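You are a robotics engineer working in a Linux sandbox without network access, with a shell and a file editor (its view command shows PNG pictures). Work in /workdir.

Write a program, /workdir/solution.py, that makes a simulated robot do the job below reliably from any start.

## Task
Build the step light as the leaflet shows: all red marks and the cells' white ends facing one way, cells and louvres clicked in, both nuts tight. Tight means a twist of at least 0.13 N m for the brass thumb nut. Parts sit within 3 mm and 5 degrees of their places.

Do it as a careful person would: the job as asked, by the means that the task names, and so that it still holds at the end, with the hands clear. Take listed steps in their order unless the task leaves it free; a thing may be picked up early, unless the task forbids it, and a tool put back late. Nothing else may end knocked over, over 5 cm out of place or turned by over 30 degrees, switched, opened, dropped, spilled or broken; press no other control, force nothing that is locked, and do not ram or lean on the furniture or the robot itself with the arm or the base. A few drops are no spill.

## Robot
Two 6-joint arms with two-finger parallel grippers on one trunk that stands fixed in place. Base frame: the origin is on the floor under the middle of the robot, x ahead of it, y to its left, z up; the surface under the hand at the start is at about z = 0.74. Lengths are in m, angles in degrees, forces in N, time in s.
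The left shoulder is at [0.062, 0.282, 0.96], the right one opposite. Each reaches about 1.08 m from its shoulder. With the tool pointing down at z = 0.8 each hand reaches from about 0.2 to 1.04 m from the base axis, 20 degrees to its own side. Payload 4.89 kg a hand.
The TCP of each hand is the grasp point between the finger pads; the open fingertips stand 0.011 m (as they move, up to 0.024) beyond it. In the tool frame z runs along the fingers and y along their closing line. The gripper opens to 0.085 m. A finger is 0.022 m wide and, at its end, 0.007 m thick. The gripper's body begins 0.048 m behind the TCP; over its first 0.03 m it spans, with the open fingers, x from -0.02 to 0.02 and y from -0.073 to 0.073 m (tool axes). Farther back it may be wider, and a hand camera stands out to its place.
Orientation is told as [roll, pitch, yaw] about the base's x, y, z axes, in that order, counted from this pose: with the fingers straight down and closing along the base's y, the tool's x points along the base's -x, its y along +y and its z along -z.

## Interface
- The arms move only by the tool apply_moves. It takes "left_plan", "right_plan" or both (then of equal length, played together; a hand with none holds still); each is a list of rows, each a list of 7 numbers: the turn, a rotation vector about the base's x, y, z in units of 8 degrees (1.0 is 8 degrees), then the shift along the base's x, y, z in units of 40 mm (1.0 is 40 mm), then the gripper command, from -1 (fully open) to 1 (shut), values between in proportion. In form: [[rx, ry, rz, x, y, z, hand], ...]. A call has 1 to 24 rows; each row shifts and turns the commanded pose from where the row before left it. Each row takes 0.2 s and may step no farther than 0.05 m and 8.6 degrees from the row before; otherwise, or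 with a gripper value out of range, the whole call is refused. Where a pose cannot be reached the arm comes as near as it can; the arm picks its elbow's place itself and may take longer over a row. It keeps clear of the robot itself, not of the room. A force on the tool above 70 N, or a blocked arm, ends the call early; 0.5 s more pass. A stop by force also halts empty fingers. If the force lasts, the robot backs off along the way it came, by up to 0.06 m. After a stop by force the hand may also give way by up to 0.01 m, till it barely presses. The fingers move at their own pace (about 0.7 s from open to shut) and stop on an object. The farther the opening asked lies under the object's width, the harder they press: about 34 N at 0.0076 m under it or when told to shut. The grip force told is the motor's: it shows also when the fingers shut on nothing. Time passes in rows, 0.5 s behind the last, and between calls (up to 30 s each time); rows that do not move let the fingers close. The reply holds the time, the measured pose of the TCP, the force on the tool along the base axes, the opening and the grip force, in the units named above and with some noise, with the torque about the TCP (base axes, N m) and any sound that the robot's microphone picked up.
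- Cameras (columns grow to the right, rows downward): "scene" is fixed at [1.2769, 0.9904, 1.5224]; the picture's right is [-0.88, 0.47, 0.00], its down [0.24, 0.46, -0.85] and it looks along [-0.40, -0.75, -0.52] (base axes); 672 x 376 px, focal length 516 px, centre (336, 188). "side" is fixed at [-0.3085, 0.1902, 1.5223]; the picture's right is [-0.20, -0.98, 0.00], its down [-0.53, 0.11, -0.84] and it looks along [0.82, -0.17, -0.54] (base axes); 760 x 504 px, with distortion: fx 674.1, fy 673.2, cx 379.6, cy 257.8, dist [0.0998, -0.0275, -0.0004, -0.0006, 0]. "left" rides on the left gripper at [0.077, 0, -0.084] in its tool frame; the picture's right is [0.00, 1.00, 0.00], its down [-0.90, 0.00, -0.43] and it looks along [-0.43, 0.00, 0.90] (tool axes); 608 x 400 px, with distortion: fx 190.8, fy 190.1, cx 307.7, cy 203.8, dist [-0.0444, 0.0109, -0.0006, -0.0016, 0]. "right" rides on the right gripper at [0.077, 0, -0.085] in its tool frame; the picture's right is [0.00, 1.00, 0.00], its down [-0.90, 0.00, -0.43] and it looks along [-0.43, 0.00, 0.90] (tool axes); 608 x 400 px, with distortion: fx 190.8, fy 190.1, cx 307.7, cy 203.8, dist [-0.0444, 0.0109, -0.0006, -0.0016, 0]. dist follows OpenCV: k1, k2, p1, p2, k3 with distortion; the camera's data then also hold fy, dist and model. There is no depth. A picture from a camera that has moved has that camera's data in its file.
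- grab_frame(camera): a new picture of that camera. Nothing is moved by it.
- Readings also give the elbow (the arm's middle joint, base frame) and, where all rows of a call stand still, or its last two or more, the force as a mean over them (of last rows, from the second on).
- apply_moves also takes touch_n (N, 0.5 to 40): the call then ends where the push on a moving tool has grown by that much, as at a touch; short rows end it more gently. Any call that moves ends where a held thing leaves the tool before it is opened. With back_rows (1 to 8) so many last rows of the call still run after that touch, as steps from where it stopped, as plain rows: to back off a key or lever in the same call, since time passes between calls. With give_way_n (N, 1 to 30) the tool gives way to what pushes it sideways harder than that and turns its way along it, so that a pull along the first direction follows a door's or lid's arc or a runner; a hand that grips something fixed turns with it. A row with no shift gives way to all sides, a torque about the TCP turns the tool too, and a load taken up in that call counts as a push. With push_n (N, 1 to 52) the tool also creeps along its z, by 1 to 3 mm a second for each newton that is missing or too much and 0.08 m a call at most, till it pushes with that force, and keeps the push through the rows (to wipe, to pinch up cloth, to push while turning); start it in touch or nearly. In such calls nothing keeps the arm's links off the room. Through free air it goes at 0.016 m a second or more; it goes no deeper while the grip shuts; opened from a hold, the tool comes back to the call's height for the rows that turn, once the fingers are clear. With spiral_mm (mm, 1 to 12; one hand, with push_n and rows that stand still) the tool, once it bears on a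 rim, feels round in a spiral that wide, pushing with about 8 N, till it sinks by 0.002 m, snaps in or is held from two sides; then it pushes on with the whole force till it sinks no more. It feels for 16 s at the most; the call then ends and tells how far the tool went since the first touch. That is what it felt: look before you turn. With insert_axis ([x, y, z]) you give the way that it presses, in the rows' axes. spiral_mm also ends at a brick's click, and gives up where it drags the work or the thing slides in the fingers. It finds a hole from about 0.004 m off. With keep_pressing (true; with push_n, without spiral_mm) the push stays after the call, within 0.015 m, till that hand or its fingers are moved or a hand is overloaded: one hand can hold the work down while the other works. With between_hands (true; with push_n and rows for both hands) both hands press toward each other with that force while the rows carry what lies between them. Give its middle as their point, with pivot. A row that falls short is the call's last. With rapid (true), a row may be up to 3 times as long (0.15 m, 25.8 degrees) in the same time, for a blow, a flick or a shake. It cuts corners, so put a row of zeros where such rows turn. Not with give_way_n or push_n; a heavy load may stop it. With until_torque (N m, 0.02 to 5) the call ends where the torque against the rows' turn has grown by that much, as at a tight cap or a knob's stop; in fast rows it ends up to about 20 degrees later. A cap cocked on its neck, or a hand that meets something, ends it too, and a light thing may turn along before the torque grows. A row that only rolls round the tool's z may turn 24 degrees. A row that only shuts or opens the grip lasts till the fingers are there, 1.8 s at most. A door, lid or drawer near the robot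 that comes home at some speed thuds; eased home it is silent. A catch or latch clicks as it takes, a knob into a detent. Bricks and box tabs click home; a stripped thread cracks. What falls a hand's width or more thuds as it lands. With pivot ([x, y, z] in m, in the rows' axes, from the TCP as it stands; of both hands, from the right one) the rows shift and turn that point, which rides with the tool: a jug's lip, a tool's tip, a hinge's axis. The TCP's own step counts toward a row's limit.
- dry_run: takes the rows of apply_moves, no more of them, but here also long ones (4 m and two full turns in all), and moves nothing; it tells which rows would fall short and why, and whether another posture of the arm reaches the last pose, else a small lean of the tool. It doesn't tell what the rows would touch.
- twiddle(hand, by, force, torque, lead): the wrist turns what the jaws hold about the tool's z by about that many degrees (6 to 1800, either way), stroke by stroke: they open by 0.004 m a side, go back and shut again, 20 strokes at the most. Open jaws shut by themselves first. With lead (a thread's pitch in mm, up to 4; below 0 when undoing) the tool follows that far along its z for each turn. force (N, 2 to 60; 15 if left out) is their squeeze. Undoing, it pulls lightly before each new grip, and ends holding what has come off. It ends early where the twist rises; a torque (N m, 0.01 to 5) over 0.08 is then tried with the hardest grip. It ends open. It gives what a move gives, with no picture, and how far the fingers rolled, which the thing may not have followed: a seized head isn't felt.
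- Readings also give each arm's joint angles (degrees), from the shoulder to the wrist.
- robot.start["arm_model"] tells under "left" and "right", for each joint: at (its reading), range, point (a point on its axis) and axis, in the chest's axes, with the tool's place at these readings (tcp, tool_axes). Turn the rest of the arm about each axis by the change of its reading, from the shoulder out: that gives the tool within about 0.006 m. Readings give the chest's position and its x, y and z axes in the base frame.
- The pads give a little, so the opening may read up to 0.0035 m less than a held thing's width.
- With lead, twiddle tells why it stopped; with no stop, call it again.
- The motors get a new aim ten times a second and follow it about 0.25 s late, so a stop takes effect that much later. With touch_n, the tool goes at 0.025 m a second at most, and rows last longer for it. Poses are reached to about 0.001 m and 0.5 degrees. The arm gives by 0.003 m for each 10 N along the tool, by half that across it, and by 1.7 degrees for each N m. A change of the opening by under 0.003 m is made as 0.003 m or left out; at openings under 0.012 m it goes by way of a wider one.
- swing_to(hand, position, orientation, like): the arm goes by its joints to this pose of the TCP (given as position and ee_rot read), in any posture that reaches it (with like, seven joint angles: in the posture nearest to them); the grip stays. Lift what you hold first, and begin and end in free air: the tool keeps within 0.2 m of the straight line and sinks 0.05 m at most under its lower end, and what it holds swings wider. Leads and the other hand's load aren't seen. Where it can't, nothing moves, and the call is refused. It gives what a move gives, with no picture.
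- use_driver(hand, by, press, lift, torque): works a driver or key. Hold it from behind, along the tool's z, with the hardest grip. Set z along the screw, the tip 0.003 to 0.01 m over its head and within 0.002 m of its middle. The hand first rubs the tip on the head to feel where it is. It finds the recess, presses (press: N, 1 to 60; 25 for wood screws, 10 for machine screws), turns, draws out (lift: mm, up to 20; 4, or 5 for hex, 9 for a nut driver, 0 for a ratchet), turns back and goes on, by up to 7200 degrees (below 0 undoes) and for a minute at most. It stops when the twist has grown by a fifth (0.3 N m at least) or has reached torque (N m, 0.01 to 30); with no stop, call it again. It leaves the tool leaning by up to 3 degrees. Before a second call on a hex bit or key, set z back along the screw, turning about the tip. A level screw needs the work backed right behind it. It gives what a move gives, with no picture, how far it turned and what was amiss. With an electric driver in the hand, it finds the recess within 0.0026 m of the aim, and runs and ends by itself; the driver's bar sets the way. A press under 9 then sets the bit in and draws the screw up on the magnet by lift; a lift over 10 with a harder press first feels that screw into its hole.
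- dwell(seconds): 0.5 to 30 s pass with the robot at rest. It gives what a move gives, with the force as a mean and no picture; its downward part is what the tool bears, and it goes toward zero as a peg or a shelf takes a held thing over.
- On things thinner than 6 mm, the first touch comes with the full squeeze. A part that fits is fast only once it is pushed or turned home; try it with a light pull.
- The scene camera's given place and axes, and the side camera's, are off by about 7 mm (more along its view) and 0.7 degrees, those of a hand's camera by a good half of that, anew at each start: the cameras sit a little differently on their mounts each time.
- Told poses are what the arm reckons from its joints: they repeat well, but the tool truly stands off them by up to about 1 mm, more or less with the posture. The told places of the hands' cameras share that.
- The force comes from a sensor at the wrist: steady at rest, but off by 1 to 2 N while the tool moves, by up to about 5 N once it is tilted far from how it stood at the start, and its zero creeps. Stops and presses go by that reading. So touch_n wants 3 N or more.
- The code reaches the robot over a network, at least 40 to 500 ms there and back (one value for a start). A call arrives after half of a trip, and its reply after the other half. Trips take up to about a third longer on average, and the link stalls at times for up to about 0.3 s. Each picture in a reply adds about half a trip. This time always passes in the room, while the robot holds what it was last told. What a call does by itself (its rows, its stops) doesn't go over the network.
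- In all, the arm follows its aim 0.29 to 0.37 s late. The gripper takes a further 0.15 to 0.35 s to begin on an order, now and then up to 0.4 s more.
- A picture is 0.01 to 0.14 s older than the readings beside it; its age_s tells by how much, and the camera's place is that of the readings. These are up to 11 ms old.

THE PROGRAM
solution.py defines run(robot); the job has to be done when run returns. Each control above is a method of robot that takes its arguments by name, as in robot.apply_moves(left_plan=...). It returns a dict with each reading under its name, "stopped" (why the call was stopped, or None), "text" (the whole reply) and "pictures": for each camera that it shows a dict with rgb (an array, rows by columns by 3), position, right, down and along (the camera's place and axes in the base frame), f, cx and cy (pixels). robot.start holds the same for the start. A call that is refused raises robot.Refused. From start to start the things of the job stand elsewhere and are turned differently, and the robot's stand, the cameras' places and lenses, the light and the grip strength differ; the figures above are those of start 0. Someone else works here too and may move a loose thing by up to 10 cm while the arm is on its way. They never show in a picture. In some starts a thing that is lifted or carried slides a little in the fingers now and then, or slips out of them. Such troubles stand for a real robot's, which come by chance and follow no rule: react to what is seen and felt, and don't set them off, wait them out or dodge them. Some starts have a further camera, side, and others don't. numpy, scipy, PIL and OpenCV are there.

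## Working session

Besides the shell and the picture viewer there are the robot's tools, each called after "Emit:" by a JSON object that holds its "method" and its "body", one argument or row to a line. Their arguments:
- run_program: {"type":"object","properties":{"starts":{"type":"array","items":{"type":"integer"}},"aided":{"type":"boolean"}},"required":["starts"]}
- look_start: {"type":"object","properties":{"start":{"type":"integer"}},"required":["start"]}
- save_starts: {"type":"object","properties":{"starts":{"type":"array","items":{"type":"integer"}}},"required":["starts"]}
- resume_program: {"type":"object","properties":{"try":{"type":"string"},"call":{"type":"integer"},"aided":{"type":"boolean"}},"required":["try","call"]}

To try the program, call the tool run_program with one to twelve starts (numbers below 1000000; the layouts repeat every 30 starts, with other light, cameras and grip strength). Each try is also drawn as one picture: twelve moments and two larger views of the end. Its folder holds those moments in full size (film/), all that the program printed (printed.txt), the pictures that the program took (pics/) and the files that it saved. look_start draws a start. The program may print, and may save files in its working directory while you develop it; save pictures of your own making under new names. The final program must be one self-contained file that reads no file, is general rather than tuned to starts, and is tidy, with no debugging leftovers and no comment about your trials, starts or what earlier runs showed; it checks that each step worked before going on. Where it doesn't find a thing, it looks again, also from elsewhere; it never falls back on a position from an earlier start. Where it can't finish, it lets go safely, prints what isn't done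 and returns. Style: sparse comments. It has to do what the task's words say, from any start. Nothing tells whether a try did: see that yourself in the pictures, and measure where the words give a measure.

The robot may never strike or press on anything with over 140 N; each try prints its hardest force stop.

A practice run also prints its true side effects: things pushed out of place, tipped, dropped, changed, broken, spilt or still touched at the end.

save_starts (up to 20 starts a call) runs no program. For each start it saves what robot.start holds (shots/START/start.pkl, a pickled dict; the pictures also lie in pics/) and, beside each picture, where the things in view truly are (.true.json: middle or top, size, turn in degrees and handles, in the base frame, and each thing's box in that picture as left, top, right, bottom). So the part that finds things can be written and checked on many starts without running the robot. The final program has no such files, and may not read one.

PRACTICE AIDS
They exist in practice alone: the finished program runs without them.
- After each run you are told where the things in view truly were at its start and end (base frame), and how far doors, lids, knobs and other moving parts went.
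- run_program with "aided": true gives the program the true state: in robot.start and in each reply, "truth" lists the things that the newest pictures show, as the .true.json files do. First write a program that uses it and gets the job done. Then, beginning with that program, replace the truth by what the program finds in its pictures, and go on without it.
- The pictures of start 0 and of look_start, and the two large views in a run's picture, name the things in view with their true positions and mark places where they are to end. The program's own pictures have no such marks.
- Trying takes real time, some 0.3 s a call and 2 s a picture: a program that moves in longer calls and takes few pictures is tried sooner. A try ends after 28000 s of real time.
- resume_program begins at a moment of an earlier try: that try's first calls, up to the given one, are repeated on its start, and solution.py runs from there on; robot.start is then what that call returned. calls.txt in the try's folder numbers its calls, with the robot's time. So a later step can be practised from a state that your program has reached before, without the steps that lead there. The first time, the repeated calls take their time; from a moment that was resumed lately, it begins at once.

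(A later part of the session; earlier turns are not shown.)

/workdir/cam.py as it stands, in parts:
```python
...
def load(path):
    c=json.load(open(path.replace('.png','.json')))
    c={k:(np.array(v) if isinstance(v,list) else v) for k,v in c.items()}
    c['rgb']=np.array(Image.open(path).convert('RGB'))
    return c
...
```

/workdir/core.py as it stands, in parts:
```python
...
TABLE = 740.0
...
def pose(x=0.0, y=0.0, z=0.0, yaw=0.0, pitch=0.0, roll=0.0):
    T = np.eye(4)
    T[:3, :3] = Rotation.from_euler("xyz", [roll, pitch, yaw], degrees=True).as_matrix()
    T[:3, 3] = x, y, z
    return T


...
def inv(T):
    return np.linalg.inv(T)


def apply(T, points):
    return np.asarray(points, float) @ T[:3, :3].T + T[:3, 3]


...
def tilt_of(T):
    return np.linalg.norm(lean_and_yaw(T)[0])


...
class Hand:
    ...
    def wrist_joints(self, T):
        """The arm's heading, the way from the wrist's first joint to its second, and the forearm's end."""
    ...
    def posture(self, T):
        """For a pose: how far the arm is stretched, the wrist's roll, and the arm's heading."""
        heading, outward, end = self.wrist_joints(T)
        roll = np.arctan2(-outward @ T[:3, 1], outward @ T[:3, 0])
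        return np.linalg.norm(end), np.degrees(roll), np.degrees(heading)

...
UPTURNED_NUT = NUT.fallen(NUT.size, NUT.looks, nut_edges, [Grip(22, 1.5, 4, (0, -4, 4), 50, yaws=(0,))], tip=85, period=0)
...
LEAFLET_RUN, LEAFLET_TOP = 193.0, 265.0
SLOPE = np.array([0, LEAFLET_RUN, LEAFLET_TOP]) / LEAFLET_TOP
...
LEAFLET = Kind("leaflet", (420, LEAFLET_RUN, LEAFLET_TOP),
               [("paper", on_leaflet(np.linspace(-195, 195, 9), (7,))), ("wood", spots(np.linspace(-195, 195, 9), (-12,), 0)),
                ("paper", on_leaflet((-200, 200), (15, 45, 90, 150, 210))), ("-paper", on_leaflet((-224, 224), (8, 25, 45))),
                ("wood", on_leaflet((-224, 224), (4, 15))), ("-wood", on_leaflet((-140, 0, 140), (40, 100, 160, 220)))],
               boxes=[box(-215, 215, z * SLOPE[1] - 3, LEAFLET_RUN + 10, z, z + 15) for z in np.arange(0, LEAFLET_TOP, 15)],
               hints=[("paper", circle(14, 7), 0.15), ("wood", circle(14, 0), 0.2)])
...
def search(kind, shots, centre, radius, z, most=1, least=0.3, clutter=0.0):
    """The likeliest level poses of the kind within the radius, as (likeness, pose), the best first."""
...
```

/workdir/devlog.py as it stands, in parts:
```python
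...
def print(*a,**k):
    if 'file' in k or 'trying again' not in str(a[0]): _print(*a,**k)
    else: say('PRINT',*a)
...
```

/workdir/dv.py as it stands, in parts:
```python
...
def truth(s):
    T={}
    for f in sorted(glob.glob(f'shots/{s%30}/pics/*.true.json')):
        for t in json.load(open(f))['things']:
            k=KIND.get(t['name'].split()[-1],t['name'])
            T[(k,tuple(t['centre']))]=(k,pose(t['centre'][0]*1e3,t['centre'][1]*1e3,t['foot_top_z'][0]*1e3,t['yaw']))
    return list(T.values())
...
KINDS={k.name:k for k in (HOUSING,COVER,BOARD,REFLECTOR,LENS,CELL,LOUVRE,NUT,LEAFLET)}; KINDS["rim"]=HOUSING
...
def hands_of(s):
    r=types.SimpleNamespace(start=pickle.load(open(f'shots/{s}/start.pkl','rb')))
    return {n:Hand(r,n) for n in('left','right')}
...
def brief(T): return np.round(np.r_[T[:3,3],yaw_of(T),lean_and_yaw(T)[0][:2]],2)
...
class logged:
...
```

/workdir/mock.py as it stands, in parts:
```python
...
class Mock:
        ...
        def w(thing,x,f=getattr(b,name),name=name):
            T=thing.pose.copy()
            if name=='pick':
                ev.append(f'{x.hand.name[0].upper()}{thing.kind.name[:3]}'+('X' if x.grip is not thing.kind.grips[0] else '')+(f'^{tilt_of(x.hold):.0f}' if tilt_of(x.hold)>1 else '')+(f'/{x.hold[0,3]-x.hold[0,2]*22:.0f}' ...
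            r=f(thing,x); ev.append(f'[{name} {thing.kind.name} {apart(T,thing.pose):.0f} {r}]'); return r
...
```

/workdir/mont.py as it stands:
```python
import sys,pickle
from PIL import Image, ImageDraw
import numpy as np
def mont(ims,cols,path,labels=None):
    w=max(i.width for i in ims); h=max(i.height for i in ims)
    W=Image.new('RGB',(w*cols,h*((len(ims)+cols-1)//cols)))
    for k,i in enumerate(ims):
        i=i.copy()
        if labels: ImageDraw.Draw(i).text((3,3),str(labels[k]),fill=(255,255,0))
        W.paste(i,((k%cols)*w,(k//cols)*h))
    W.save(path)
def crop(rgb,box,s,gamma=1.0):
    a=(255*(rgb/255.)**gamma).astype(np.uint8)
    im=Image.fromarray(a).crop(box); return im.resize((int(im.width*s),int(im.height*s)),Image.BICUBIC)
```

View /workdir/tmp/a.png

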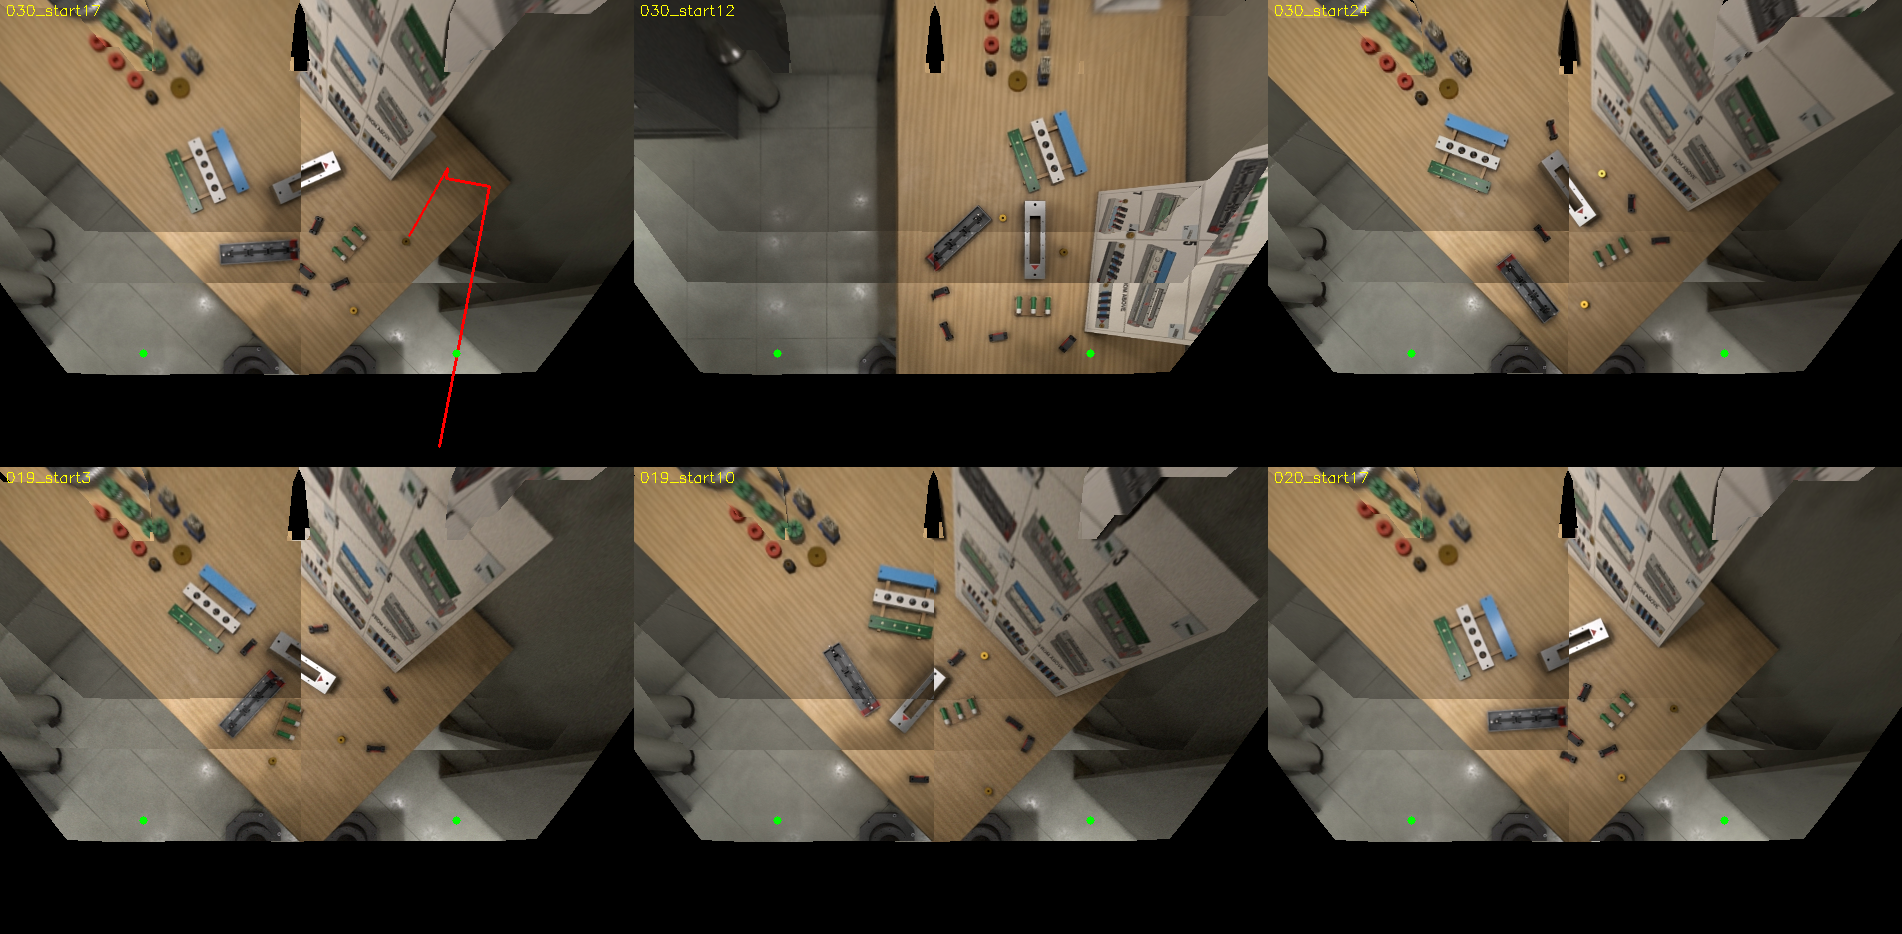

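```bash
cd /workdir && grep -H "leant" runs/*/trace.txt | grep -v 030_start17 | cut -c1-260 | awk -F: '{c[$1]++; if (c[$1]<=4) print}' | head -40; cat dv.py | head -60
```

```text
runs/019_start10/trace.txt:[468]     apply r 7 {'touch_n': 5} t=1183.7 [847.6   9.5 763.4] [0.1, 50.1, -71.2] F [-0.6, 1.8, 5.3] M [-0.5, -0.18, 0.09] w 35.9 33.7 the right forearm leant on something, up to 7 N | stopped in row 6 (right hand): 
runs/019_start3/trace.txt:[376]     apply r 16 {'touch_n': 5} t=962.0 [956.3  11.8 767.1] [-0.1, 50.1, -130.1] F [-1.0, -0.1, -1.7] M [0.15, -0.23, -0.01] w 36.1 26.3 the right forearm leant on something, up to 7 N
runs/019_start3/trace.txt:[377]     apply r 7 {'touch_n': 5} t=964.3 [956.2  11.9 762.6] [0.0, 50.2, -130.0] F [-1.4, 0.9, -0.2] M [0.17, -0.25, -0.06] w 36.1 27.5 the right forearm leant on something, up to 6 N | stopped in row 7 (right hand): 
runs/020_start17/trace.txt:[52]     apply r 7 {'touch_n': 5} t=119.2 [513.7   7.7 761.4] [-0.2, 65.0, 157.8] F [0.6, -2.5, 0.5] M [0.23, 0.1, 0.23] w 54.0 28.1 the right forearm leant on something, up to 44 N | hardest press of base, trunk or arm so far: 44 N
runs/020_start17/trace.txt:[53]     apply r 2  t=120.4 [513.8   7.8 761.9] [-0.3, 65.0, 157.8] F [0.4, -2.3, 0.6] M [0.23, 0.11, 0.22] w 54.0 28.1 the right forearm leant on something, up to 49 N | hardest press of base, trunk or arm so far: 48 N
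runs/030_start12/trace.txt:[186]     apply r 7 {'touch_n': 5} t=662.7 [ 819.2 -170.8  763.3] [-0.2, 54.7, -107.5] F [-0.2, 2.0, -0.4] M [0.03, -0.12, -0.1] w 21.3 41.6 the right forearm leant on something, up to 5 N | stopped in row 7 (right hand): 
runs/030_start24/trace.txt:[83]     apply r 14 {'touch_n': 5} t=167.0 [ 854.3 -145.   775.2] [0.1, 44.8, -74.8] F [1.9, -0.3, -2.4] M [0.21, 0.23, 0.12] w 21.1 36.4 the right forearm leant on something, up to 5 N
runs/030_start24/trace.txt:[84]     apply r 7 {'touch_n': 5} t=169.1 [ 854.4 -144.8  765.7] [0.2, 45.5, -74.8] F [1.9, -0.6, 1.3] M [0.31, 0.31, 0.13] w 21.1 36.5 the right forearm leant on something, up to 4 N
import json,glob,pickle,types,numpy as np,cv2
import core
from core import *
from PIL import Image, ImageDraw
from mont import mont,crop
KIND={'housing':'housing','board':'board','reflector':'reflector','lens':'lens','cover':'cover','cell':'cell','nut':'nut','louvre':'louvre','leaflet':'leaflet'}
def truth(s):
    T={}
    for f in sorted(glob.glob(f'shots/{s%30}/pics/*.true.json')):
        for t in json.load(open(f))['things']:
            k=KIND.get(t['name'].split()[-1],t['name'])
            T[(k,tuple(t['centre']))]=(k,pose(t['centre'][0]*1e3,t['centre'][1]*1e3,t['foot_top_z'][0]*1e3,t['yaw']))
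    return list(T.values())
def shot(l,hands):
    h=hands.setdefault(l['hand'],types.SimpleNamespace(name=l['hand'],mount=l['mount'],lens_fix=np.eye(4),load=None))
    h.at=camera_pose(l['pic'])@inv(l['mount']); h.opening=l['opening']; h.load=l.get('load')
    s=Shot(l['pic'],h); s.raw=l['pic']['rgb']; return s
def survey_shots(s):
    H={}; return [shot(l,H) for l in pickle.load(open(f'runs/007_start{s}/log.pkl','rb'))]
KINDS={k.name:k for k in (HOUSING,COVER,BOARD,REFLECTOR,LENS,CELL,LOUVRE,NUT,LEAFLET)}; KINDS["rim"]=HOUSING
KINDS.update({k.name+'*%d'%i:a for k in list(KINDS.values()) for i,a in enumerate(k.aspects) if i}); KINDS.update({k.name+'*9':k.back for k in (BOARD,)})
def overlay(S,items,bx=None,sc=3,gamma=0.7,pad=25):
    pts=[]
    for kind,T in items:
        if kind.edges:
            r=kind.edges(apply(inv(T),S.camera[:3,3])); P=apply(T,r[:,:3]); P=P[S.sees(P)]
        else: P=apply(T,np.vstack([p for m,p in kind.looks]))
        pts.append(S.project(P))
    pts=np.vstack(pts) if pts else np.zeros((0,2))
    if bx is None: bx=(*np.maximum(pts.min(0)-pad,0).astype(int),*np.minimum(pts.max(0)+pad,[608,400]).astype(int))
    im=crop(S.raw,tuple(int(v) for v in bx),sc,gamma); d=ImageDraw.Draw(im)
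    for u,v in (pts+0.5-bx[:2])*sc: d.ellipse([u-.7,v-.7,u+.7,v+.7],fill=(0,255,255))
    return im
def hands_of(s):
    r=types.SimpleNamespace(start=pickle.load(open(f'shots/{s}/start.pkl','rb')))
    return {n:Hand(r,n) for n in('left','right')}
def close_ups():
    H=hands_of(0); S=[]
    for l in pickle.load(open('runs/004_start0/log.pkl','rb')):
        H[l['hand']].note(l['read']); s=Shot(l['pic'],H[l['hand']]); s.raw=l['pic']['rgb']; S.append(s)
    return S
def brief(T): return np.round(np.r_[T[:3,3],yaw_of(T),lean_and_yaw(T)[0][:2]],2)
np.set_printoptions(suppress=True,linewidth=200,precision=2)
class logged:
    def __init__(s,run):
        s.L=pickle.load(open((glob.glob(f'runs/{run}/log.pkl')+glob.glob(f'runs/*{run}*/log.pkl'))[0],'rb')); s.C={}
    def __len__(s): return len(s.L)
    def __getitem__(s,i):
        if isinstance(i,slice): return [s[k] for k in range(len(s.L))[i]]
        if i not in s.C:
            if len(s.C)>24: s.C.pop(next(iter(s.C)))
            l=s.L[i]; pic=dict(l['pic']); pic['rgb']=cv2.imdecode(pic['rgb'],1)
            load=l['load'] and types.SimpleNamespace(kind=KINDS[l['load'][0]],in_hand=l['load'][1])
            h=types.SimpleNamespace(name=l['hand'],mount=l['mount'],lens_fix=l['fix'],load=load,opening=l['opening'],at=l['at'])
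            x=s.C[i]=Shot(pic,h); x.raw=pic['rgb']; x.info=l; x.load=load; x.index=i
        return s.C[i]
def resid(kind,T,shots,key,solids=(),width=2.0):
    """mean outward offset in mm, grouped by key(point,outward)"""
    out={}
    for s in shots:
```

```bash
cd /workdir && cat > tmp/arm_pts.py <<'E'
import sys; sys.path.insert(0,'.')
import dv,core,pickle,types,json,glob
from core import *
cases=[(10,(847.6,9.5,763.4,-71.2,50.1)),(3,(956.3,11.8,767.1,-130.1,50.1)),(17,(513.7,7.7,761.4,157.8,65)),(12,(819.2,-170.8,763.3,-107.5,54.7)),(24,(854.3,-145,775.2,-74.8,44.8)),(17,(693,-327.2,833.5,-31.2,74))]
for s,c in cases:
    h=dv.hands_of(s)['right']; T=pose(*c)
    heading,out,end=h.wrist_joints(T); w=T[:3,3]+242*T[:3,2]
    fold=h.side*(np.sin(heading)*T[0,2]-np.cos(heading)*T[1,2])
    L=[U for k,U in dv.truth(s) if k=='leaflet']
    print(s,c,'fold %.2f'%fold,'roll %.0f'%h.posture(T)[1],'stretch %.0f'%h.posture(T)[0]); print('  wrist',w.round(),'w1',(w-100*out).round(),'end',(h.shoulder+end).round())
    if L:
        print('  leaflet',dv.brief(L[0]))
    t=[t for f in glob.glob(f'shots/{s}/pics/*.true.json') for t in json.load(open(f))['things'] if 'leaflet' in t['name']]
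    print('  ',t[0] if t else None)
E
python3 tmp/arm_pts.py; cat mock.py | head -80
```

```text
10 (847.6, 9.5, 763.4, -71.2, 50.1) fold -0.75 roll -73 stretch 777
  wrist [ 907. -166.  919.] w1 [ 811. -180.  941.] end [ 829. -312.  941.]
  leaflet [ 934. -279.  740. -135.    0.    0.]
   {'name': 'step light leaflet', 'centre': [0.934, -0.279, 0.873], 'size': [0.42, 0.193, 0.265], 'yaw': -135.0, 'tilt': 0, 'foot_top_z': [0.74, 1.005], 'box': [426, 101, 556, 280]}
3 (956.3, 11.8, 767.1, -130.1, 50.1) fold -0.48 roll -153 stretch 752
  wrist [ 837. -130.  922.] w1 [ 765. -144.  854.] end [ 791. -276.  854.]
  leaflet [ 999. -207.  740. -137.    0.    0.]
   {'name': 'step light leaflet', 'centre': [0.999, -0.207, 0.873], 'size': [0.42, 0.193, 0.265], 'yaw': -137.0, 'tilt': 0, 'foot_top_z': [0.74, 1.005], 'box': [413, 5, 654, 287]}
17 (513.7, 7.7, 761.4, 157.8, 65) fold 0.86 roll 127 stretch 492
  wrist [311.  91. 864.] w1 [257.  26. 809.] end [360. -60. 809.]
   None
12 (819.2, -170.8, 763.3, -107.5, 54.7) fold -0.80 roll -109 stretch 599
  wrist [ 760. -359.  903.] w1 [ 664. -349.  876.] end [ 650. -482.  876.]
  leaflet [ 604. -563.  740.  174.    0.    0.]
   {'name': 'step light leaflet', 'centre': [0.604, -0.563, 0.873], 'size': [0.42, 0.193, 0.265], 'yaw': 174.0, 'tilt': 0, 'foot_top_z': [0.74, 1.005], 'box': [392, 64, 603, 315]}
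24 (854.3, -145, 775.2, -74.8, 44.8) fold -0.67 roll -67 stretch 739
  wrist [ 899. -310.  947.] w1 [ 803. -307.  975.] end [ 799. -441.  975.]
   None
17 (693, -327.2, 833.5, -31.2, 74) fold -0.33 roll -6 stretch 793
  wrist [ 892. -448.  900.] w1 [ 863. -442.  996.] end [ 837. -574.  996.]
   None
"""Kinematic mock with perfect perception: exercises planner and job logic."""
import sys,types,time,pickle,glob,traceback
import dv,core
from core import *
exec(open('devlog.py').read(),core.__dict__)
from dv import truth,KINDS,brief
real=dict(search=core.search,Fit=core.Fit,share=core.share,sight=core.Table.sightings)
def overview(s):
    if 1<=s<=12: return dv.survey_shots(s)
    g=glob.glob(f'runs/*_start{s}/fits.pkl')
    return dv.logged(g[0].split('/')[1])[:6] if g else None
class Mock:
    class Refused(Exception): pass
    def __init__(m,s):
        m.start=pickle.load(open(f'shots/{s}/start.pkl','rb'))
        m.things=[types.SimpleNamespace(kind=KINDS[k],pose=shifted(T,z=1 if k=='cell' else 0),done=False) for k,T in truth(s) if k in KINDS and k!='leaflet']
        m.H={n:Hand(m,n) for n in('left','right')}; m.at={n:h.aim.copy() for n,h in m.H.items()}; m.w={n:85.3 for n in m.H}; m.held={n:None for n in m.H}
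        m.calls=m.rows=m.pics=0; m.time=0
    def reply(m,stopped=None,text=''):
        r=dict(stopped=stopped,text=text)
        for n,T in m.at.items():
            r[n+'_position']=T[:3,3]/1000; r[n+'_ee_rot']=Rotation.from_matrix(T[:3,:3]).as_euler('xyz',degrees=True); r[n+'_gripper_width']=m.w[n]/1000
        return r
    def support(m,t,P):
        B=[x for x in m.things if x.kind is HOUSING][0]
        for sl in SLOTS:
            if sl.kind is t.kind and apart(B.pose@sl.pose,P)<1.2: return TABLE+sl.pose[2,3]+(5.5 if t.kind is NUT else 0),sl
        return TABLE,None
    def apply_moves(m,left_plan=None,right_plan=None,touch_n=None,**k):
        n='left' if left_plan else 'right'; rows=left_plan or right_plan; m.calls+=1; m.time+=1; text=''
        assert len(rows)<=24
        for r in rows:
            r=np.array(r); m.time+=max(.2,np.linalg.norm(r[3:6])*40/25 if touch_n else 0)
            assert np.linalg.norm(r[:3])*8<=8.6 and np.linalg.norm(r[3:6])*40<=50,r
            T=m.at[n].copy(); T[:3,:3]=Rotation.from_rotvec(r[:3]*8,degrees=True).as_matrix()@T[:3,:3]; T[:3,3]+=r[3:6]*40
            st,roll,_=m.H[n].posture(T)
            if st>816.5 or abs(roll)>175: print('   UNREACHABLE',st,roll); return m.reply(None,'out of reach')
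            ask=85.3*(1-r[6])/2
            if m.held[n] and ask>m.w[n]+1: m.held[n]=None
            if not m.held[n]:
                tip=apply(T,[0,0,-22])
                for t in m.things:
                    q=apply(inv(t.pose),tip)
                    for k,g in enumerate(t.kind.grips):
                        if ask<g.width<m.w[n]-3 and abs(q[k])<45 and abs(q[1-k])<(9 if t.kind is NUT else 4) and -6<q[2]<t.kind.size[2]+6 and not t.done: m.held[n]=(t,inv(T)@t.pose); m.w[n]=g.width
                if not m.held[n]: m.w[n]=ask
            if m.held[n]:
                t,rel=m.held[n]; P=T@rel; z,sl=m.support(t,P)
                if P[2,3]<z-.01 and touch_n:
                    T[2,3]+=z-P[2,3]; m.at[n]=T; t.pose=T@rel
                    if sl and sl.kind is not NUT: t.done=True
                    return m.reply('touch','heard: snap' if sl and sl.clicks else '')
                t.pose=P
            elif ask<1:
                tip=apply(T,corners(box(-11,11,-7,7,-24,-24))); low=tip[tip[:,2]<tip[:,2].min()+1.5].mean(0); low[2]=tip[:,2].min()
                for t in m.things:
                    q=apply(inv(t.pose),low)
                    if (abs(q[:2])<t.kind.size[:2]/2+3).all() and q[2]<t.kind.size[2]:
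                        if touch_n: T[2,3]+=t.kind.size[2]-q[2]; m.at[n]=T; return m.reply('touch')
                        t.pose=shifted(t.pose,*(T-m.at[n])[:2,3])
            m.at[n]=T
        return m.reply()
    def twiddle(m,hand,**k):
        m.held[hand][0].done=True; m.held[hand]=None; m.w[hand]=32; m.time+=150
        return m.reply('x','fingers rolled: 2000.0 rose to the torque')
def test(s,verbose=False):
    ov=overview(s)
    if ov is None: return
    m=Mock(s); core.search=real['search']
    leaf=core.search(LEAFLET,ov,(800,0),750,TABLE)[0][1]
    def near(kind,c,r): return sorted([t for t in m.things if t.kind is kind and np.hypot(*(t.pose[:2,3]-c))<r],key=lambda t:np.hypot(*(t.pose[:2,3]-c)))
    core.search=lambda kind,shots,c,r,z,most=1,least=0:[(1,leaf)] if kind is LEAFLET else [(1,t.pose.copy()) for t in near(kind,c,r)][:most]
    core.Table.sightings=lambda self,kind,shots,z,centre=None,radius=0:[(1,t.pose.copy()) for t in m.things if t.kind is kind]
    class F:
        def __init__(f,kind,guess,*a,**k):
            t=near(kind,guess[:2,3],8); f.support=1.0 if t else 0; f.error=np.zeros(6)
            f.pose=min(kind.turns(t[0].pose),key=lambda U:abs(wrap(yaw_of(U)-yaw_of(guess)))) if t else guess
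            if t and kind is NUT: f.pose=guess.copy(); f.pose[:3,3]=t[0].pose[:3,3]
    core.Fit=F; core.Table.seated=lambda *a:True; core.share=lambda m,p,s,T:1 if T.ndim==2 else real['share'](m,p,s,T)
    def cal(hand,*a): hand.calibrated=True; return True
```

```bash
cd /workdir && cat > tmp/leafdist.py <<'E'
import sys; sys.path.insert(0,'.')
import dv,core,pickle,types,json,glob,re,os
from core import *
dv.KINDS['nut*9']=UPTURNED_NUT
cache=pickle.load(open('tmp/leaf.pkl','rb')) if os.path.exists('tmp/leaf.pkl') else {}
for d in sorted(glob.glob('runs/02[567]_start*'))+['runs/030_start24','runs/030_start12','runs/019_start3','runs/019_start10']:
    s=int(d.split('start')[1])%30
    if s not in cache:
        cache[s]=search(LEAFLET,dv.logged(d.split('/')[1])[:6],(800,0),750,TABLE)[0][1]; pickle.dump(cache,open('tmp/leaf.pkl','wb'))
    L=cache[s]; H=dv.hands_of(s); best=[]
    for line in open(d+'/trace.txt'):
        m=re.search(r'apply (\w) .*? t=\S+ \[([^\]]*)\] \[([^\]]*)\]',line)
        if not m: continue
        h=H['right' if m[1]=='r' else 'left']; p=[float(v) for v in m[2].split()]; r=[float(v) for v in m[3].split(',')]
        T=pose(*p,r[2],r[1],r[0]); heading,out,end=h.wrist_joints(T); q=apply(inv(L),h.shoulder+end)
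        n=np.array([0,-LEAFLET_TOP,LEAFLET_RUN]); n/=np.linalg.norm(n)
        t=np.clip(q@SLOPE/(SLOPE@SLOPE),0,LEAFLET_TOP); near=np.array([np.clip(q[0],-210,210),0,0])+t*SLOPE
        best.append((np.linalg.norm(q-near),q.round(),round(tilt_of(T)),'leant' in line))
    best.sort(key=lambda b:b[0]); print(d,'%.0f'%best[0][0],*best[0][1:],[ '%.0f'%b[0] for b in best if b[3]], 'max y %.0f'%max(b[1][1] for b in best))
E
python3 tmp/leafdist.py
```

```text
runs/025_start106 140 [227.  21. 264.] 0 False [] max y 64
runs/025_start107 254 [ 176. -114.  275.] 0 False [] max y -45
runs/025_start108 192 [114. -38. 275.] 0 False [] max y -35
runs/025_start109 193 [153. -71. 230.] 20 False [] max y -24
runs/025_start110 188 [224. -51. 249.] 15 False [] max y 40
runs/025_start111 311 [-218. -242.  196.] 35 False [] max y 35
runs/025_start112 201 [186. -57. 264.] 0 False [] max y -28
runs/025_start113 193 [303.  -9. 276.] 0 False [] max y 69
runs/025_start114 193 [112. -44. 269.] 0 False [] max y -30
runs/025_start115 232 [224. -94. 265.] 0 False [] max y -94
runs/026_start116 222 [336. -30. 269.] 0 False [] max y -30
runs/026_start117 310 [423. -86. 264.] 0 False [] max y -1
runs/026_start118 239 [337. -59. 264.] 0 False [] max y 46
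runs/026_start119 245 [395.  -7. 265.] 0 False [] max y -5
runs/026_start120 156 [268.   6. 253.] 10 False [] max y 36
runs/026_start121 185 [211. -36. 265.] 0 False [] max y -19
runs/026_start122 238 [261. -93. 268.] 0 False [] max y -68
runs/026_start123 161 [126. -13. 256.] 5 False [] max y 11
runs/026_start124 224 [335. -29. 276.] 0 False [] max y -16
runs/026_start125 308 [ 379. -126.  264.] 0 False [] max y -116
runs/027_start126 238 [297. -82. 264.] 0 False [] max y -25
runs/027_start127 231 [185. -90. 268.] 5 False [] max y -72
runs/027_start128 247 [ 260. -107.  265.] 0 False [] max y -93
runs/027_start129 270 [ 231. -131.  277.] 0 False [] max y 136
runs/027_start130 164 [134.  -8. 268.] 0 False [] max y -0
runs/027_start131 288 [ 365. -109.  263.] 0 False [] max y -47
runs/027_start132 134 [ 98.  30. 269.] 1 False [] max y 78
runs/027_start133 353 [491. -70. 265.] 0 False [] max y -70
runs/027_start134 269 [459.  67. 264.] 0 False [] max y 105
runs/027_start135 230 [357. -26. 265.] 0 False [] max y -16
runs/030_start24 72 [250.  88. 223.] 46 True ['72', '78'] max y 88
runs/030_start12 83 [-30.  -3. 137.] 55 False ['83'] max y 78
runs/019_start3 61 [197.   4. 109.] 50 True ['61', '64'] max y 81
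runs/019_start10 77 [ 99.  50. 200.] 50 False ['77'] max y 50
```

```bash
cd /workdir && cat tr.sh; ./tr.sh 027_start132 274 290 'apply' 260; grep -l "pop" runs/*/trace.txt; grep -ho "heard: [a-z ,;]*" runs/*/trace.txt | sort | uniq -c
```

```text
#!/bin/bash
# tr.sh RUN from to [grep -v pattern] [width]
awk -v a=$2 -v b=$3 -F'[][]' '$2>=a && $2<=b' runs/$1/trace.txt | grep -v "${4:-NOTHING}" | sed 's/  */ /g' | cut -c1-${5:-210}
[274] frame right # 75
[276] frame right # 76
[276] fit 138 louvre [75] [ 640.95 -111.62 812. 133.3 -0.21 -0.39] d [ 0.4 -0.39 -0. 0. 0. -0.33] sup 1.00 n 48 err [0.08 0.12 0.18]
[276] fit 139 louvre [76] [726.76 -29.25 811.5 133.33 -0.02 0.31] d [ 0.41 -0.37 0. 0. 0. -0.31] sup 0.96 n 48 err [0.09 0.13 0.19]
[276] fit 140 cover [75, 76] [683.85 -70.12 757.99 133.71 -0. 0. ] d [ 0.12 -0.62 -0. 0. -0. -0.01] sup 0.86 n 205 err [0.05 0.05 0.03]
[276] doubt 0.09
[276] LOWER right [646.37 -31.45 810.18 134.02 0. -0. ] louvre@54 {'searching': False}
[279] trimmed [ 0.1 -0.2 -25.01 -0.1 -0.1 -0.08]
[284] lower -> True [-0.11 -1.05 -0.48 0.2 0. -0.12]
[287] frame right # 77
[287] shows black 1.00
[287] seated True
[287] FILL nut@-101 
[287] PICK nut[ 640.9 -383.96 740. 0. 0. 0. ] right cost 0.1 hold [ 0. 0. 26.45 0. 0. 0. ] 
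[289] frame right # 78
[289] fit 141 nut [78] [ 642.05 -384.14 740. -15. -0. -0. ] d [-0.28 0.57 0. 0. -0. -0. ] sup 0.89 n 74 err [0.13 0.11 4. ]
runs/017_start61/trace.txt
runs/018_start75/trace.txt
runs/027_start132/trace.txt
      3 heard: pop
    349 heard: snap
     99 heard: snap 
```

```bash
cd /workdir && cat devlog.py; cat xf.py; cat xnut.py; diff tmp/src_025/80_job.py tmp/src_027/80_job.py
```

```text
import pickle,types,traceback,time as _time
np.set_printoptions(suppress=True,linewidth=250,precision=2)
def brief(T): return np.round(np.r_[T[:3,3],yaw_of(T),lean_and_yaw(T)[0][:2]],2)
SPY=[None]
def say(*a):
    if SPY[0]: SPY[0].say(*a)
class Spy:
    """Development proxy: logs calls and keeps pictures."""
    def __init__(s,robot):
        s.r=robot; s.start=robot.start; s.Refused=robot.Refused; s.n=0; s.f=open('trace.txt','w'); s.shots=[]; s.truth=robot.start.get('truth'); s.inject=None; SPY[0]=s
    def say(s,*a):
        print(f'[{s.n}]',*a,file=s.f,flush=True)
    def __getattr__(s,name):
        def call(**k):
            s.n+=1
            cut=None
            if s.inject is not None and name=='apply_moves':
                key='left_plan' if 'left_plan' in k else 'right_plan'; cut,g=s.inject; s.inject=None
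                k[key]=[r[:6]+[g if i>=cut else r[6]] for i,r in enumerate(k[key][:cut+3])]
                s.say('INJECT at row',cut)
            r=getattr(s.r,name)(**k)
            if cut is not None: r=dict(r,stopped='injected',text=r['text']+'\nleft the tool (injected)')
            if r.get('truth') is not None: s.truth=r['truth']
            if name!='grab_frame':
                h=k.get('hand') or ('left' if 'left_plan' in k else 'right')
                o={a:b for a,b in k.items() if not a.endswith('plan')}
                rows=len(k.get(h+'_plan',[]))
                extra=[l[:260] for l in r['text'].split('\n') if l.strip() and not l.startswith(('clock','left_','right_','chest','left joints','right joints','stops so far'))]
                g=lambda key:r.get(h+'_'+key)
                s.say('   ',name[:5],h[0],rows,o or '',f"t={r.get('clock')}",np.round(1000*np.array(g('position')),1),g('ee_rot'),'F',g('mean force') or g('ft_force'),'M',g('torque'),'w',round(1000*g('gripper_width'),1),g('gripper_force'),' | '.join(extra).replace('the force on the tool changed by as much as was asked; the commanded pose now lies on the row','TOUCH').split("TOUCH's")[0])
            else: s.say('    frame',k['camera'],'#',len(s.shots))
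            return r
        return call
def look(self):
    r=self.robot.grab_frame(camera=self.name)['pictures'][self.name]
    load=self.load and (self.load.kind.name+tag(self.load.kind),self.load.in_hand.copy())
    pic=dict(r); pic['rgb']=cv2.imencode('.jpg',r['rgb'],[cv2.IMWRITE_JPEG_QUALITY,97,cv2.IMWRITE_JPEG_SAMPLING_FACTOR,cv2.IMWRITE_JPEG_SAMPLING_FACTOR_444])[1]
    self.robot.shots.append(dict(hand=self.name,pic=pic,opening=self.opening,mount=self.mount,fix=self.lens_fix.copy(),load=load,call=self.robot.n,aim=self.aim.copy(),at=self.at.copy(),truth=self.robot.truth))
    s=Shot(r,self); s.index=len(self.robot.shots)-1
    return s
Hand.look=look
FITS=[]; QUIET=[]
_fit=Fit.__init__
def fit_init(self,kind,guess,shots,spread,solids=(),sweep=None):
    _fit(self,kind,guess,shots,spread,solids,sweep)
    ids=[getattr(s,'index',None) for s in shots]
    FITS.append(dict(kind=kind.name+tag(kind),guess=guess,shots=ids,spread=spread,solids=list(solids),sweep=sweep,pose=self.pose,support=self.support))
    if spread[0]!=4.0 and not QUIET: say('  fit',len(FITS)-1,kind.name+tag(kind),ids,brief(self.pose),'d',untwist(inv(guess)@self.pose),'sup %.2f n %d'%(self.support,self.count),'err',self.error[[0,1,5]])
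Fit.__init__=fit_init
def tag(k): return '' if k is k.part else '*%d'%(k.part.aspects.index(k) if k in k.part.aspects else 9)
_print=print
def print(*a,**k):
    if 'file' in k or 'trying again' not in str(a[0]): _print(*a,**k)
    else: say('PRINT',*a)
def _show(a):
    if isinstance(a,Hand): return a.name
    if isinstance(a,Thing): return a.kind.name+tag(a.kind)+str(brief(a.pose))
    if isinstance(a,Slot): return f'{a.kind.name}@{a.pose[0,3]:.0f}'
    if isinstance(a,Kind): return a.name
    if isinstance(a,Way): return f'{a.hand.name} cost {a.cost:.1f} hold {brief(a.hold)}'
    if isinstance(a,np.ndarray) and a.shape==(4,4): return str(brief(a))
    if isinstance(a,list): return ' '.join(_show(b) for b in a if isinstance(b,Thing))
    return '' if callable(a) else str(a)[:40]
def _wrap(name):
    f=getattr(Builder,name)
    def g(self,*a,**k):
        say(name.upper(),*map(_show,a),k or "")
        if name=='find_again': QUIET.append(1)
        try: r=f(self,*a,**k)
        except Trouble as t:
            say('TROUBLE in',name,t); raise
        except Exception:
            say(traceback.format_exc()); raise
        finally: QUIET.clear()
        if name=='lower': say(' lower ->',r,untwist(inv(a[1])@a[0].at))
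        elif name=='find_again': say(' found',_show(a[0]))
        elif name=='tune': say(' tuned',a[0].calibrated,untwist(a[0].lens_fix),*map(_show,a[1]))
        elif r is not None: say(' ',name,'->',_show(r))
        return r
    setattr(Builder,name,g)
for _n in ('build','finish','fill','tip','turn_over','put_back','pick','relay','slide','set_down','find_again','lower','tighten','tune','discover','check_neighbours'): _wrap(_n)
_trim=Hand.trim
def trim(self,goal):
    _trim(self,goal); say(' trimmed',untwist(inv(self.at)@goal))
Hand.trim=trim
_share=share
def share(m,p,s,T):
    r=_share(m,p,s,T)
    if T.ndim==2 and not QUIET: say(' shows',m,'%.2f'%r)
    return r
_askew=search_askew
def search_askew(k,s,*a):
    r=_askew(k,s,*a); say(' askew',[x.index for x in s],*['%.2f %s'%(f[0],brief(f[1])) for f in r[:1]]); return r
_seated=Table.seated
def seated(t,a,b):
    r=_seated(t,a,b); say(' seated',r); return r
Table.seated=seated
_np=Table.note_play
def note_play(t,s):
    _np(t,s); say(' play',untwist(t.play)[[0,1,5]])
Table.note_play=note_play
_register=Table.register
def register(t,s):
    r=_register(t,s); say(' doubt %.2f'%r); return r
Table.register=register
def spied(job):
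    def run(robot):
        s=Spy(robot)
        try: job(s)
        except Exception:
            say(traceback.format_exc()); print(traceback.format_exc()[-600:])
        finally:
            import resource; say('MAXRSS',resource.getrusage(0).ru_maxrss//1024,'cpu',round(_time.process_time()))
            pickle.dump(s.shots,open('log.pkl','wb')); pickle.dump(FITS,open('fits.pkl','wb'))
    return run
run=spied(run)
# dev: cover + nuts only; one nut is first turned over on purpose, without the program's knowledge
SLOTS[:]=[s for s in SLOTS if s.kind in (COVER,NUT)]
_discover=Builder.discover
Builder.discover=lambda s,kind,count:_discover(s,kind,count or {CELL:3,LOUVRE:4}.get(kind,1))
def right(b,slot):
    hand=b.fetch(slot); say('TURNED',slot.kind.name); b.put_back(hand)
def build(self):
    self.survey()
    self.persist(self.fill,SLOTS[0])
    things=self.table.all_of(NUT)
    ONLY[:]=things[:1]; things[0].kind=UPTURNED_NUT
    try: self.persist(right,self,SLOTS[1]); print('turned nut over')
    except Trouble: print('NOT turned')
    for slot in SLOTS[1:]:
        self.nudges=nudges(); self.persist(self.fill,slot); ONLY[:]=[]
ONLY=[]
_way_on=Builder.way_on
Builder.way_on=lambda s,slot,thing,*a: None if ONLY and thing not in ONLY else _way_on(s,slot,thing,*a)
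Builder.build=build
run=spied(run)
127a128
>             thing.lost = kind is not kind.part and not kind.long
409a411
>         clicked = lambda: slot.clicks and hand.clicks > clicks
417c419
<         if slot.kind in (LOUVRE, NUT) and searching and gap() > slot.inside:
---
>         if slot.kind in (LOUVRE, NUT) and searching and gap() > slot.inside and not clicked():
421c423
<         if not -2 < gap() < slot.inside:
---
>         if not (clicked() or -2 < gap() < slot.inside):
424,427c426,429
<             if hand.clicks == clicks or gap() > 1.5:
<                 hand.ease()
<                 hand.feel(down(hand.at, -0.3 * force), force, 3)
<         home = not slot.clicks or gap() < 2.5
---
>             hand.ease()
>             hand.feel(down(hand.at, min(0, gap()) - 0.3 * force), force, 3)
>             if clicked():
>                 break
429c431
<         if slot.clicks and not (home and hand.clicks > clicks):
---
>         if slot.clicks and not clicked():
```

```bash
cd /workdir && ./tr.sh 027_start132 279 287 'fit' 300; echo; for r in 017_start61 018_start75; do n=$(grep pop runs/$r/trace.txt | head -1 | awk -F'[][]' '{print $2}'); echo $r $n; ./tr.sh $r $((n-8)) $((n+2)) 'fit' 260; done
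```

```text
[279] apply r 7 t=495.2 [646.3 -31.6 835.2] [0.1, 0.1, 134.1] F [0.33, 0.1, 0.61] M [0.02, 0.01, 0.03] w 54.0 33.0 
[279] trimmed [ 0.1 -0.2 -25.01 -0.1 -0.1 -0.08]
[280] apply r 5 {'touch_n': 8} t=496.9 [646.3 -31.5 817.1] [0.1, 0.1, 134.1] F [0.4, 0.1, 0.7] M [-0.02, 0.05, 0.03] w 54.0 33.0 
[281] apply r 8 {'touch_n': 8} t=499.1 [645.8 -31.3 812.2] [0.2, -0.1, 134.1] F [0.5, 0.1, -1.6] M [0.1, 0.1, -0.02] w 54.0 33.7 heard: snap | stopped in row 8 (right hand): 
[282] apply r 2 t=500.2 [646. -31.4 812.8] [0.1, -0.1, 134.1] F [0.35, 0.15, -1.68] M [0.08, 0.09, 0.0] w 54.0 33.2 
[283] apply r 4 {'touch_n': 20} t=501.8 [646.6 -31.1 809.4] [0.0, 0.1, 134.1] F [-2.1, -0.6, 8.3] M [0.02, 0.04, -0.02] w 54.0 33.2 
[284] apply r 2 t=502.9 [647.2 -30.8 809.7] [0.2, 0.0, 133.9] F [-0.9, 0.0, -0.9] M [0.01, 0.04, -0.13] w 54.0 33.3 
[284] lower -> True [-0.11 -1.05 -0.48 0.2 0. -0.12]
[285] apply r 2 t=504.4 [647.1 -30.7 810.9] [-0.3, 0.1, 134.4] F [-0.05, -0.21, 0.13] M [0.02, -0.01, 0.0] w 64.3 0.1 heard: pop
[286] apply r 5 t=506.2 [646.8 -30.9 831.4] [-0.3, 0.1, 134.4] F [-0.17, -0.32, 0.64] M [0.08, -0.04, 0.03] w 64.3 0.1 
[287] frame right # 77
[287] shows black 1.00
[287] seated True
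[287] FILL nut@-101 
[287] PICK nut[ 640.9 -383.96 740. 0. 0. 0. ] right cost 0.1 hold [ 0. 0. 26.45 0. 0. 0. ] 

017_start61 59
[51] frame right # 20
[51] doubt 0.15
[51] LOWER right [ 730.3 113.16 774.91 -101.01 -0. 0. ] cell@-57
[52] apply r 5 t=117.0 [729.9 112.9 839. ] [-0.3, 0.0, -100.9] F [0.01, 0.3, -0.26] M [-0.06, 0.14, -0.02] w 13.9 29.3 
[53] apply r 7 t=119.5 [730.3 113.2 839.3] [0.3, 0.1, -100.9] F [0.29, -0.29, -0.24] M [-0.04, 0.03, -0.01] w 13.9 29.4 
[54] apply r 7 t=121.9 [730.3 113.1 839. ] [-0.1, 0.0, -100.9] F [-0.2, -0.32, 0.06] M [0.04, -0.05, 0.0] w 13.9 29.4 
[54] trimmed [ -0.05 0.1 -64.09 0.1 -0. -0.11]
[55] apply r 11 {'touch_n': 8} t=125.2 [730.4 113.1 793.9] [-0.1, 0.0, -100.9] F [0.3, -0.2, -0.1] M [0.02, 0.05, 0.01] w 13.9 29.4 
[56] apply r 14 {'touch_n': 8} t=128.8 [730.2 113.1 776.4] [-0.1, 0.0, -100.9] F [-0.3, 0.7, -4.5] M [-0.06, -0.04, -0.02] w 13.9 29.5 heard: snap | stopped in row 14 (right hand): 
[57] apply r 2 t=130.3 [730.4 113.2 777.5] [-0.1, -0.1, -100.8] F [-0.33, 0.29, -4.14] M [-0.08, -0.02, 0.02] w 13.9 29.8 
[57] lower -> False [-0.06 0.09 2.59 -0.1 -0.1 0.21]
[58] apply r 2 t=131.7 [730.5 113.2 778.5] [-0.1, -0.1, -100.8] F [-0.5, 0.5, -4.0] M [-0.07, -0.04, 0.02] w 13.9 29.5 
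[59] apply r 9 t=134.6 [776.8 139.4 840.9] [-0.1, 0.0, -101.4] F [-0.13, -0.06, -0.13] M [0.0, -0.01, -0.01] w 13.9 29.9 heard: pop
[60] frame right # 21
[61] apply r 6 t=137.5 [682.2 181. 839.2] [0.3, 0.0, -100.9] F [0.56, -0.3, -0.46] M [0.11, 0.17, -0.01] w 13.9 29.8 
018_start75 124
[116] frame right # 36
[116] doubt 0.15
[116] LOWER right [728.15 165.01 774.91 60.92 0.09 -0.05] cell@57
[117] apply r 6 t=248.3 [727.4 164.4 838.7] [-0.1, -0.1, 61.1] F [0.34, -0.74, 0.07] M [0.06, 0.05, 0.03] w 14.0 26.8 
[118] apply r 7 t=251.1 [728.7 165.4 839. ] [0.0, -0.1, 61.1] F [-0.41, -0.95, 0.2] M [0.17, -0.07, 0.02] w 14.0 26.6 
[119] apply r 7 t=253.6 [728. 164.7 838.6] [0.0, -0.3, 61.1] F [0.67, -1.28, 0.46] M [0.17, 0.06, 0.03] w 14.0 26.6 
[119] trimmed [ 0.01 0.02 -63.7 -0. 0.2 -0.18]
[120] apply r 10 {'touch_n': 8} t=256.6 [728.1 164.9 793.7] [0.0, -0.3, 61.1] F [-0.6, -0.9, 0.2] M [0.12, -0.08, 0.04] w 14.0 26.5 
[121] apply r 14 {'touch_n': 8} t=260.2 [728.1 165.2 776.2] [0.1, -0.4, 61.1] F [0.3, -1.0, -4.0] M [0.27, 0.01, 0.04] w 14.0 26.6 heard: snap | stopped in row 14 (right hand): 
[122] apply r 2 t=261.7 [728. 165.1 777.7] [0.0, -0.3, 61.1] F [-0.23, -2.0, -3.65] M [0.18, 0.04, 0.02] w 14.0 26.7 
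[122] lower -> False [ 0.01 0.17 2.79 0. -0.2 0.18]
[123] apply r 2 t=263.4 [728.2 165.4 779.6] [-0.2, 0.1, 61.1] F [-0.2, -1.6, -3.1] M [0.24, -0.08, 0.02] w 14.0 26.8 
[124] apply r 10 t=266.4 [752.5 85.7 841.6] [-0.2, 0.2, 60.6] F [0.23, -1.01, -0.31] M [0.12, 0.06, 0.02] w 14.0 26.8 heard: pop
[125] frame right # 37
[126] apply r 7 t=269.3 [647.9 144.7 838.9] [0.3, -0.1, 61.1] F [0.17, -1.21, 0.6] M [0.22, 0.06, 0.01] w 14.0 27.2 
```

```bash
cd /workdir && cat > tmp/snapstat.py <<'E'
import glob,re,collections
C=collections.defaultdict(list); N=collections.Counter()
for f in sorted(glob.glob('runs/02[23567]_start*/trace.txt')):
    cur=None; txt=open(f).read(); N[(txt.count('heard: snap'),txt.count('heard: pop'))]+=1
    for l in txt.split('\n'):
        m=re.search(r'LOWER \w+ \[([^\]]*)\] (\w+)@',l)
        if m: cur=dict(kind=m[2],z=float(m[1].split()[2]),seq=[]); continue
        if cur and 'apply' in l and ('touch_n' in l or 'push_n' in l):
            z=float(re.search(r't=\S+ \[([^\]]*)\]',l)[1].split()[2])-cur['z']
            cur['seq'].append((re.search(r"_n': (\d+)",l)[1]+('S' if 'snap' in l else ''),z))
        elif cur and 'apply' in l and 'snap' in l: cur['seq'].append(('easeS',0))
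        m=re.search(r'lower -> (\w+) \[([^\]]*)\]',l)
        if m and cur:
            if cur['kind'] in('cell','louvre'): C[(cur['kind'],' '.join(s for s,_ in cur['seq']),m[1])].append((f.split('/')[1],[round(z,1) for _,z in cur['seq']],[float(v) for v in m[2].split()[:3]]))
            cur=None
import numpy as np
for k,v in sorted(C.items()): print(k,len(v),'z',np.round(np.mean([x[1] for x in v],0),1),'side rms',np.round(np.sqrt(np.mean([np.hypot(*x[2][:2])**2 for x in v])),2),'max',np.round(max(np.hypot(*x[2][:2]) for x in v),2))
print(N)
E
python3 tmp/snapstat.py
```

```text
('cell', '8 8 20S', 'True') 75 z [18.9  2.3 -0. ] side rms 0.75 max 2.25
('cell', '8 8 20S 32', 'True') 1 z [19.   5.7  2.5  2.3] side rms 0.24 max 0.24
('cell', '8 8S', 'True') 28 z [18.9  0.6] side rms 0.51 max 1.22
('cell', '8 8S 20', 'True') 22 z [18.9  1.3 -0.1] side rms 0.71 max 2.03
('louvre', '8 8', 'False') 54 z [7.9 4.1] side rms 0.48 max 1.02
('louvre', '8 8 20 32S', 'True') 113 z [ 8.   1.   0.7 -0.4] side rms 0.85 max 1.9
('louvre', '8 8 20S', 'True') 14 z [7.8 1.5 0.1] side rms 0.77 max 1.19
('louvre', '8 8 8 20 32S', 'True') 6 z [ 7.9  3.8  0.9  0.5 -0.5] side rms 2.47 max 4.4
('louvre', '8 8 8 20S', 'True') 24 z [ 8.   4.1  0.7 -0.5] side rms 2.21 max 4.34
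('louvre', '8 8 8S', 'True') 4 z [ 8.   4.  -0.3] side rms 0.87 max 1.44
('louvre', '8 8 8S 20', 'True') 1 z [ 7.6  4.9  0.  -0.1] side rms 0.91 max 0.91
('louvre', '8 8S', 'True') 4 z [ 7.7 -0.3] side rms 0.5 max 0.81
('louvre', '8 8S 20', 'True') 10 z [ 7.7  2.  -0.4] side rms 0.65 max 1.06
Counter({(7, 0): 39, (4, 0): 4, (3, 0): 2, (7, 1): 1})
```

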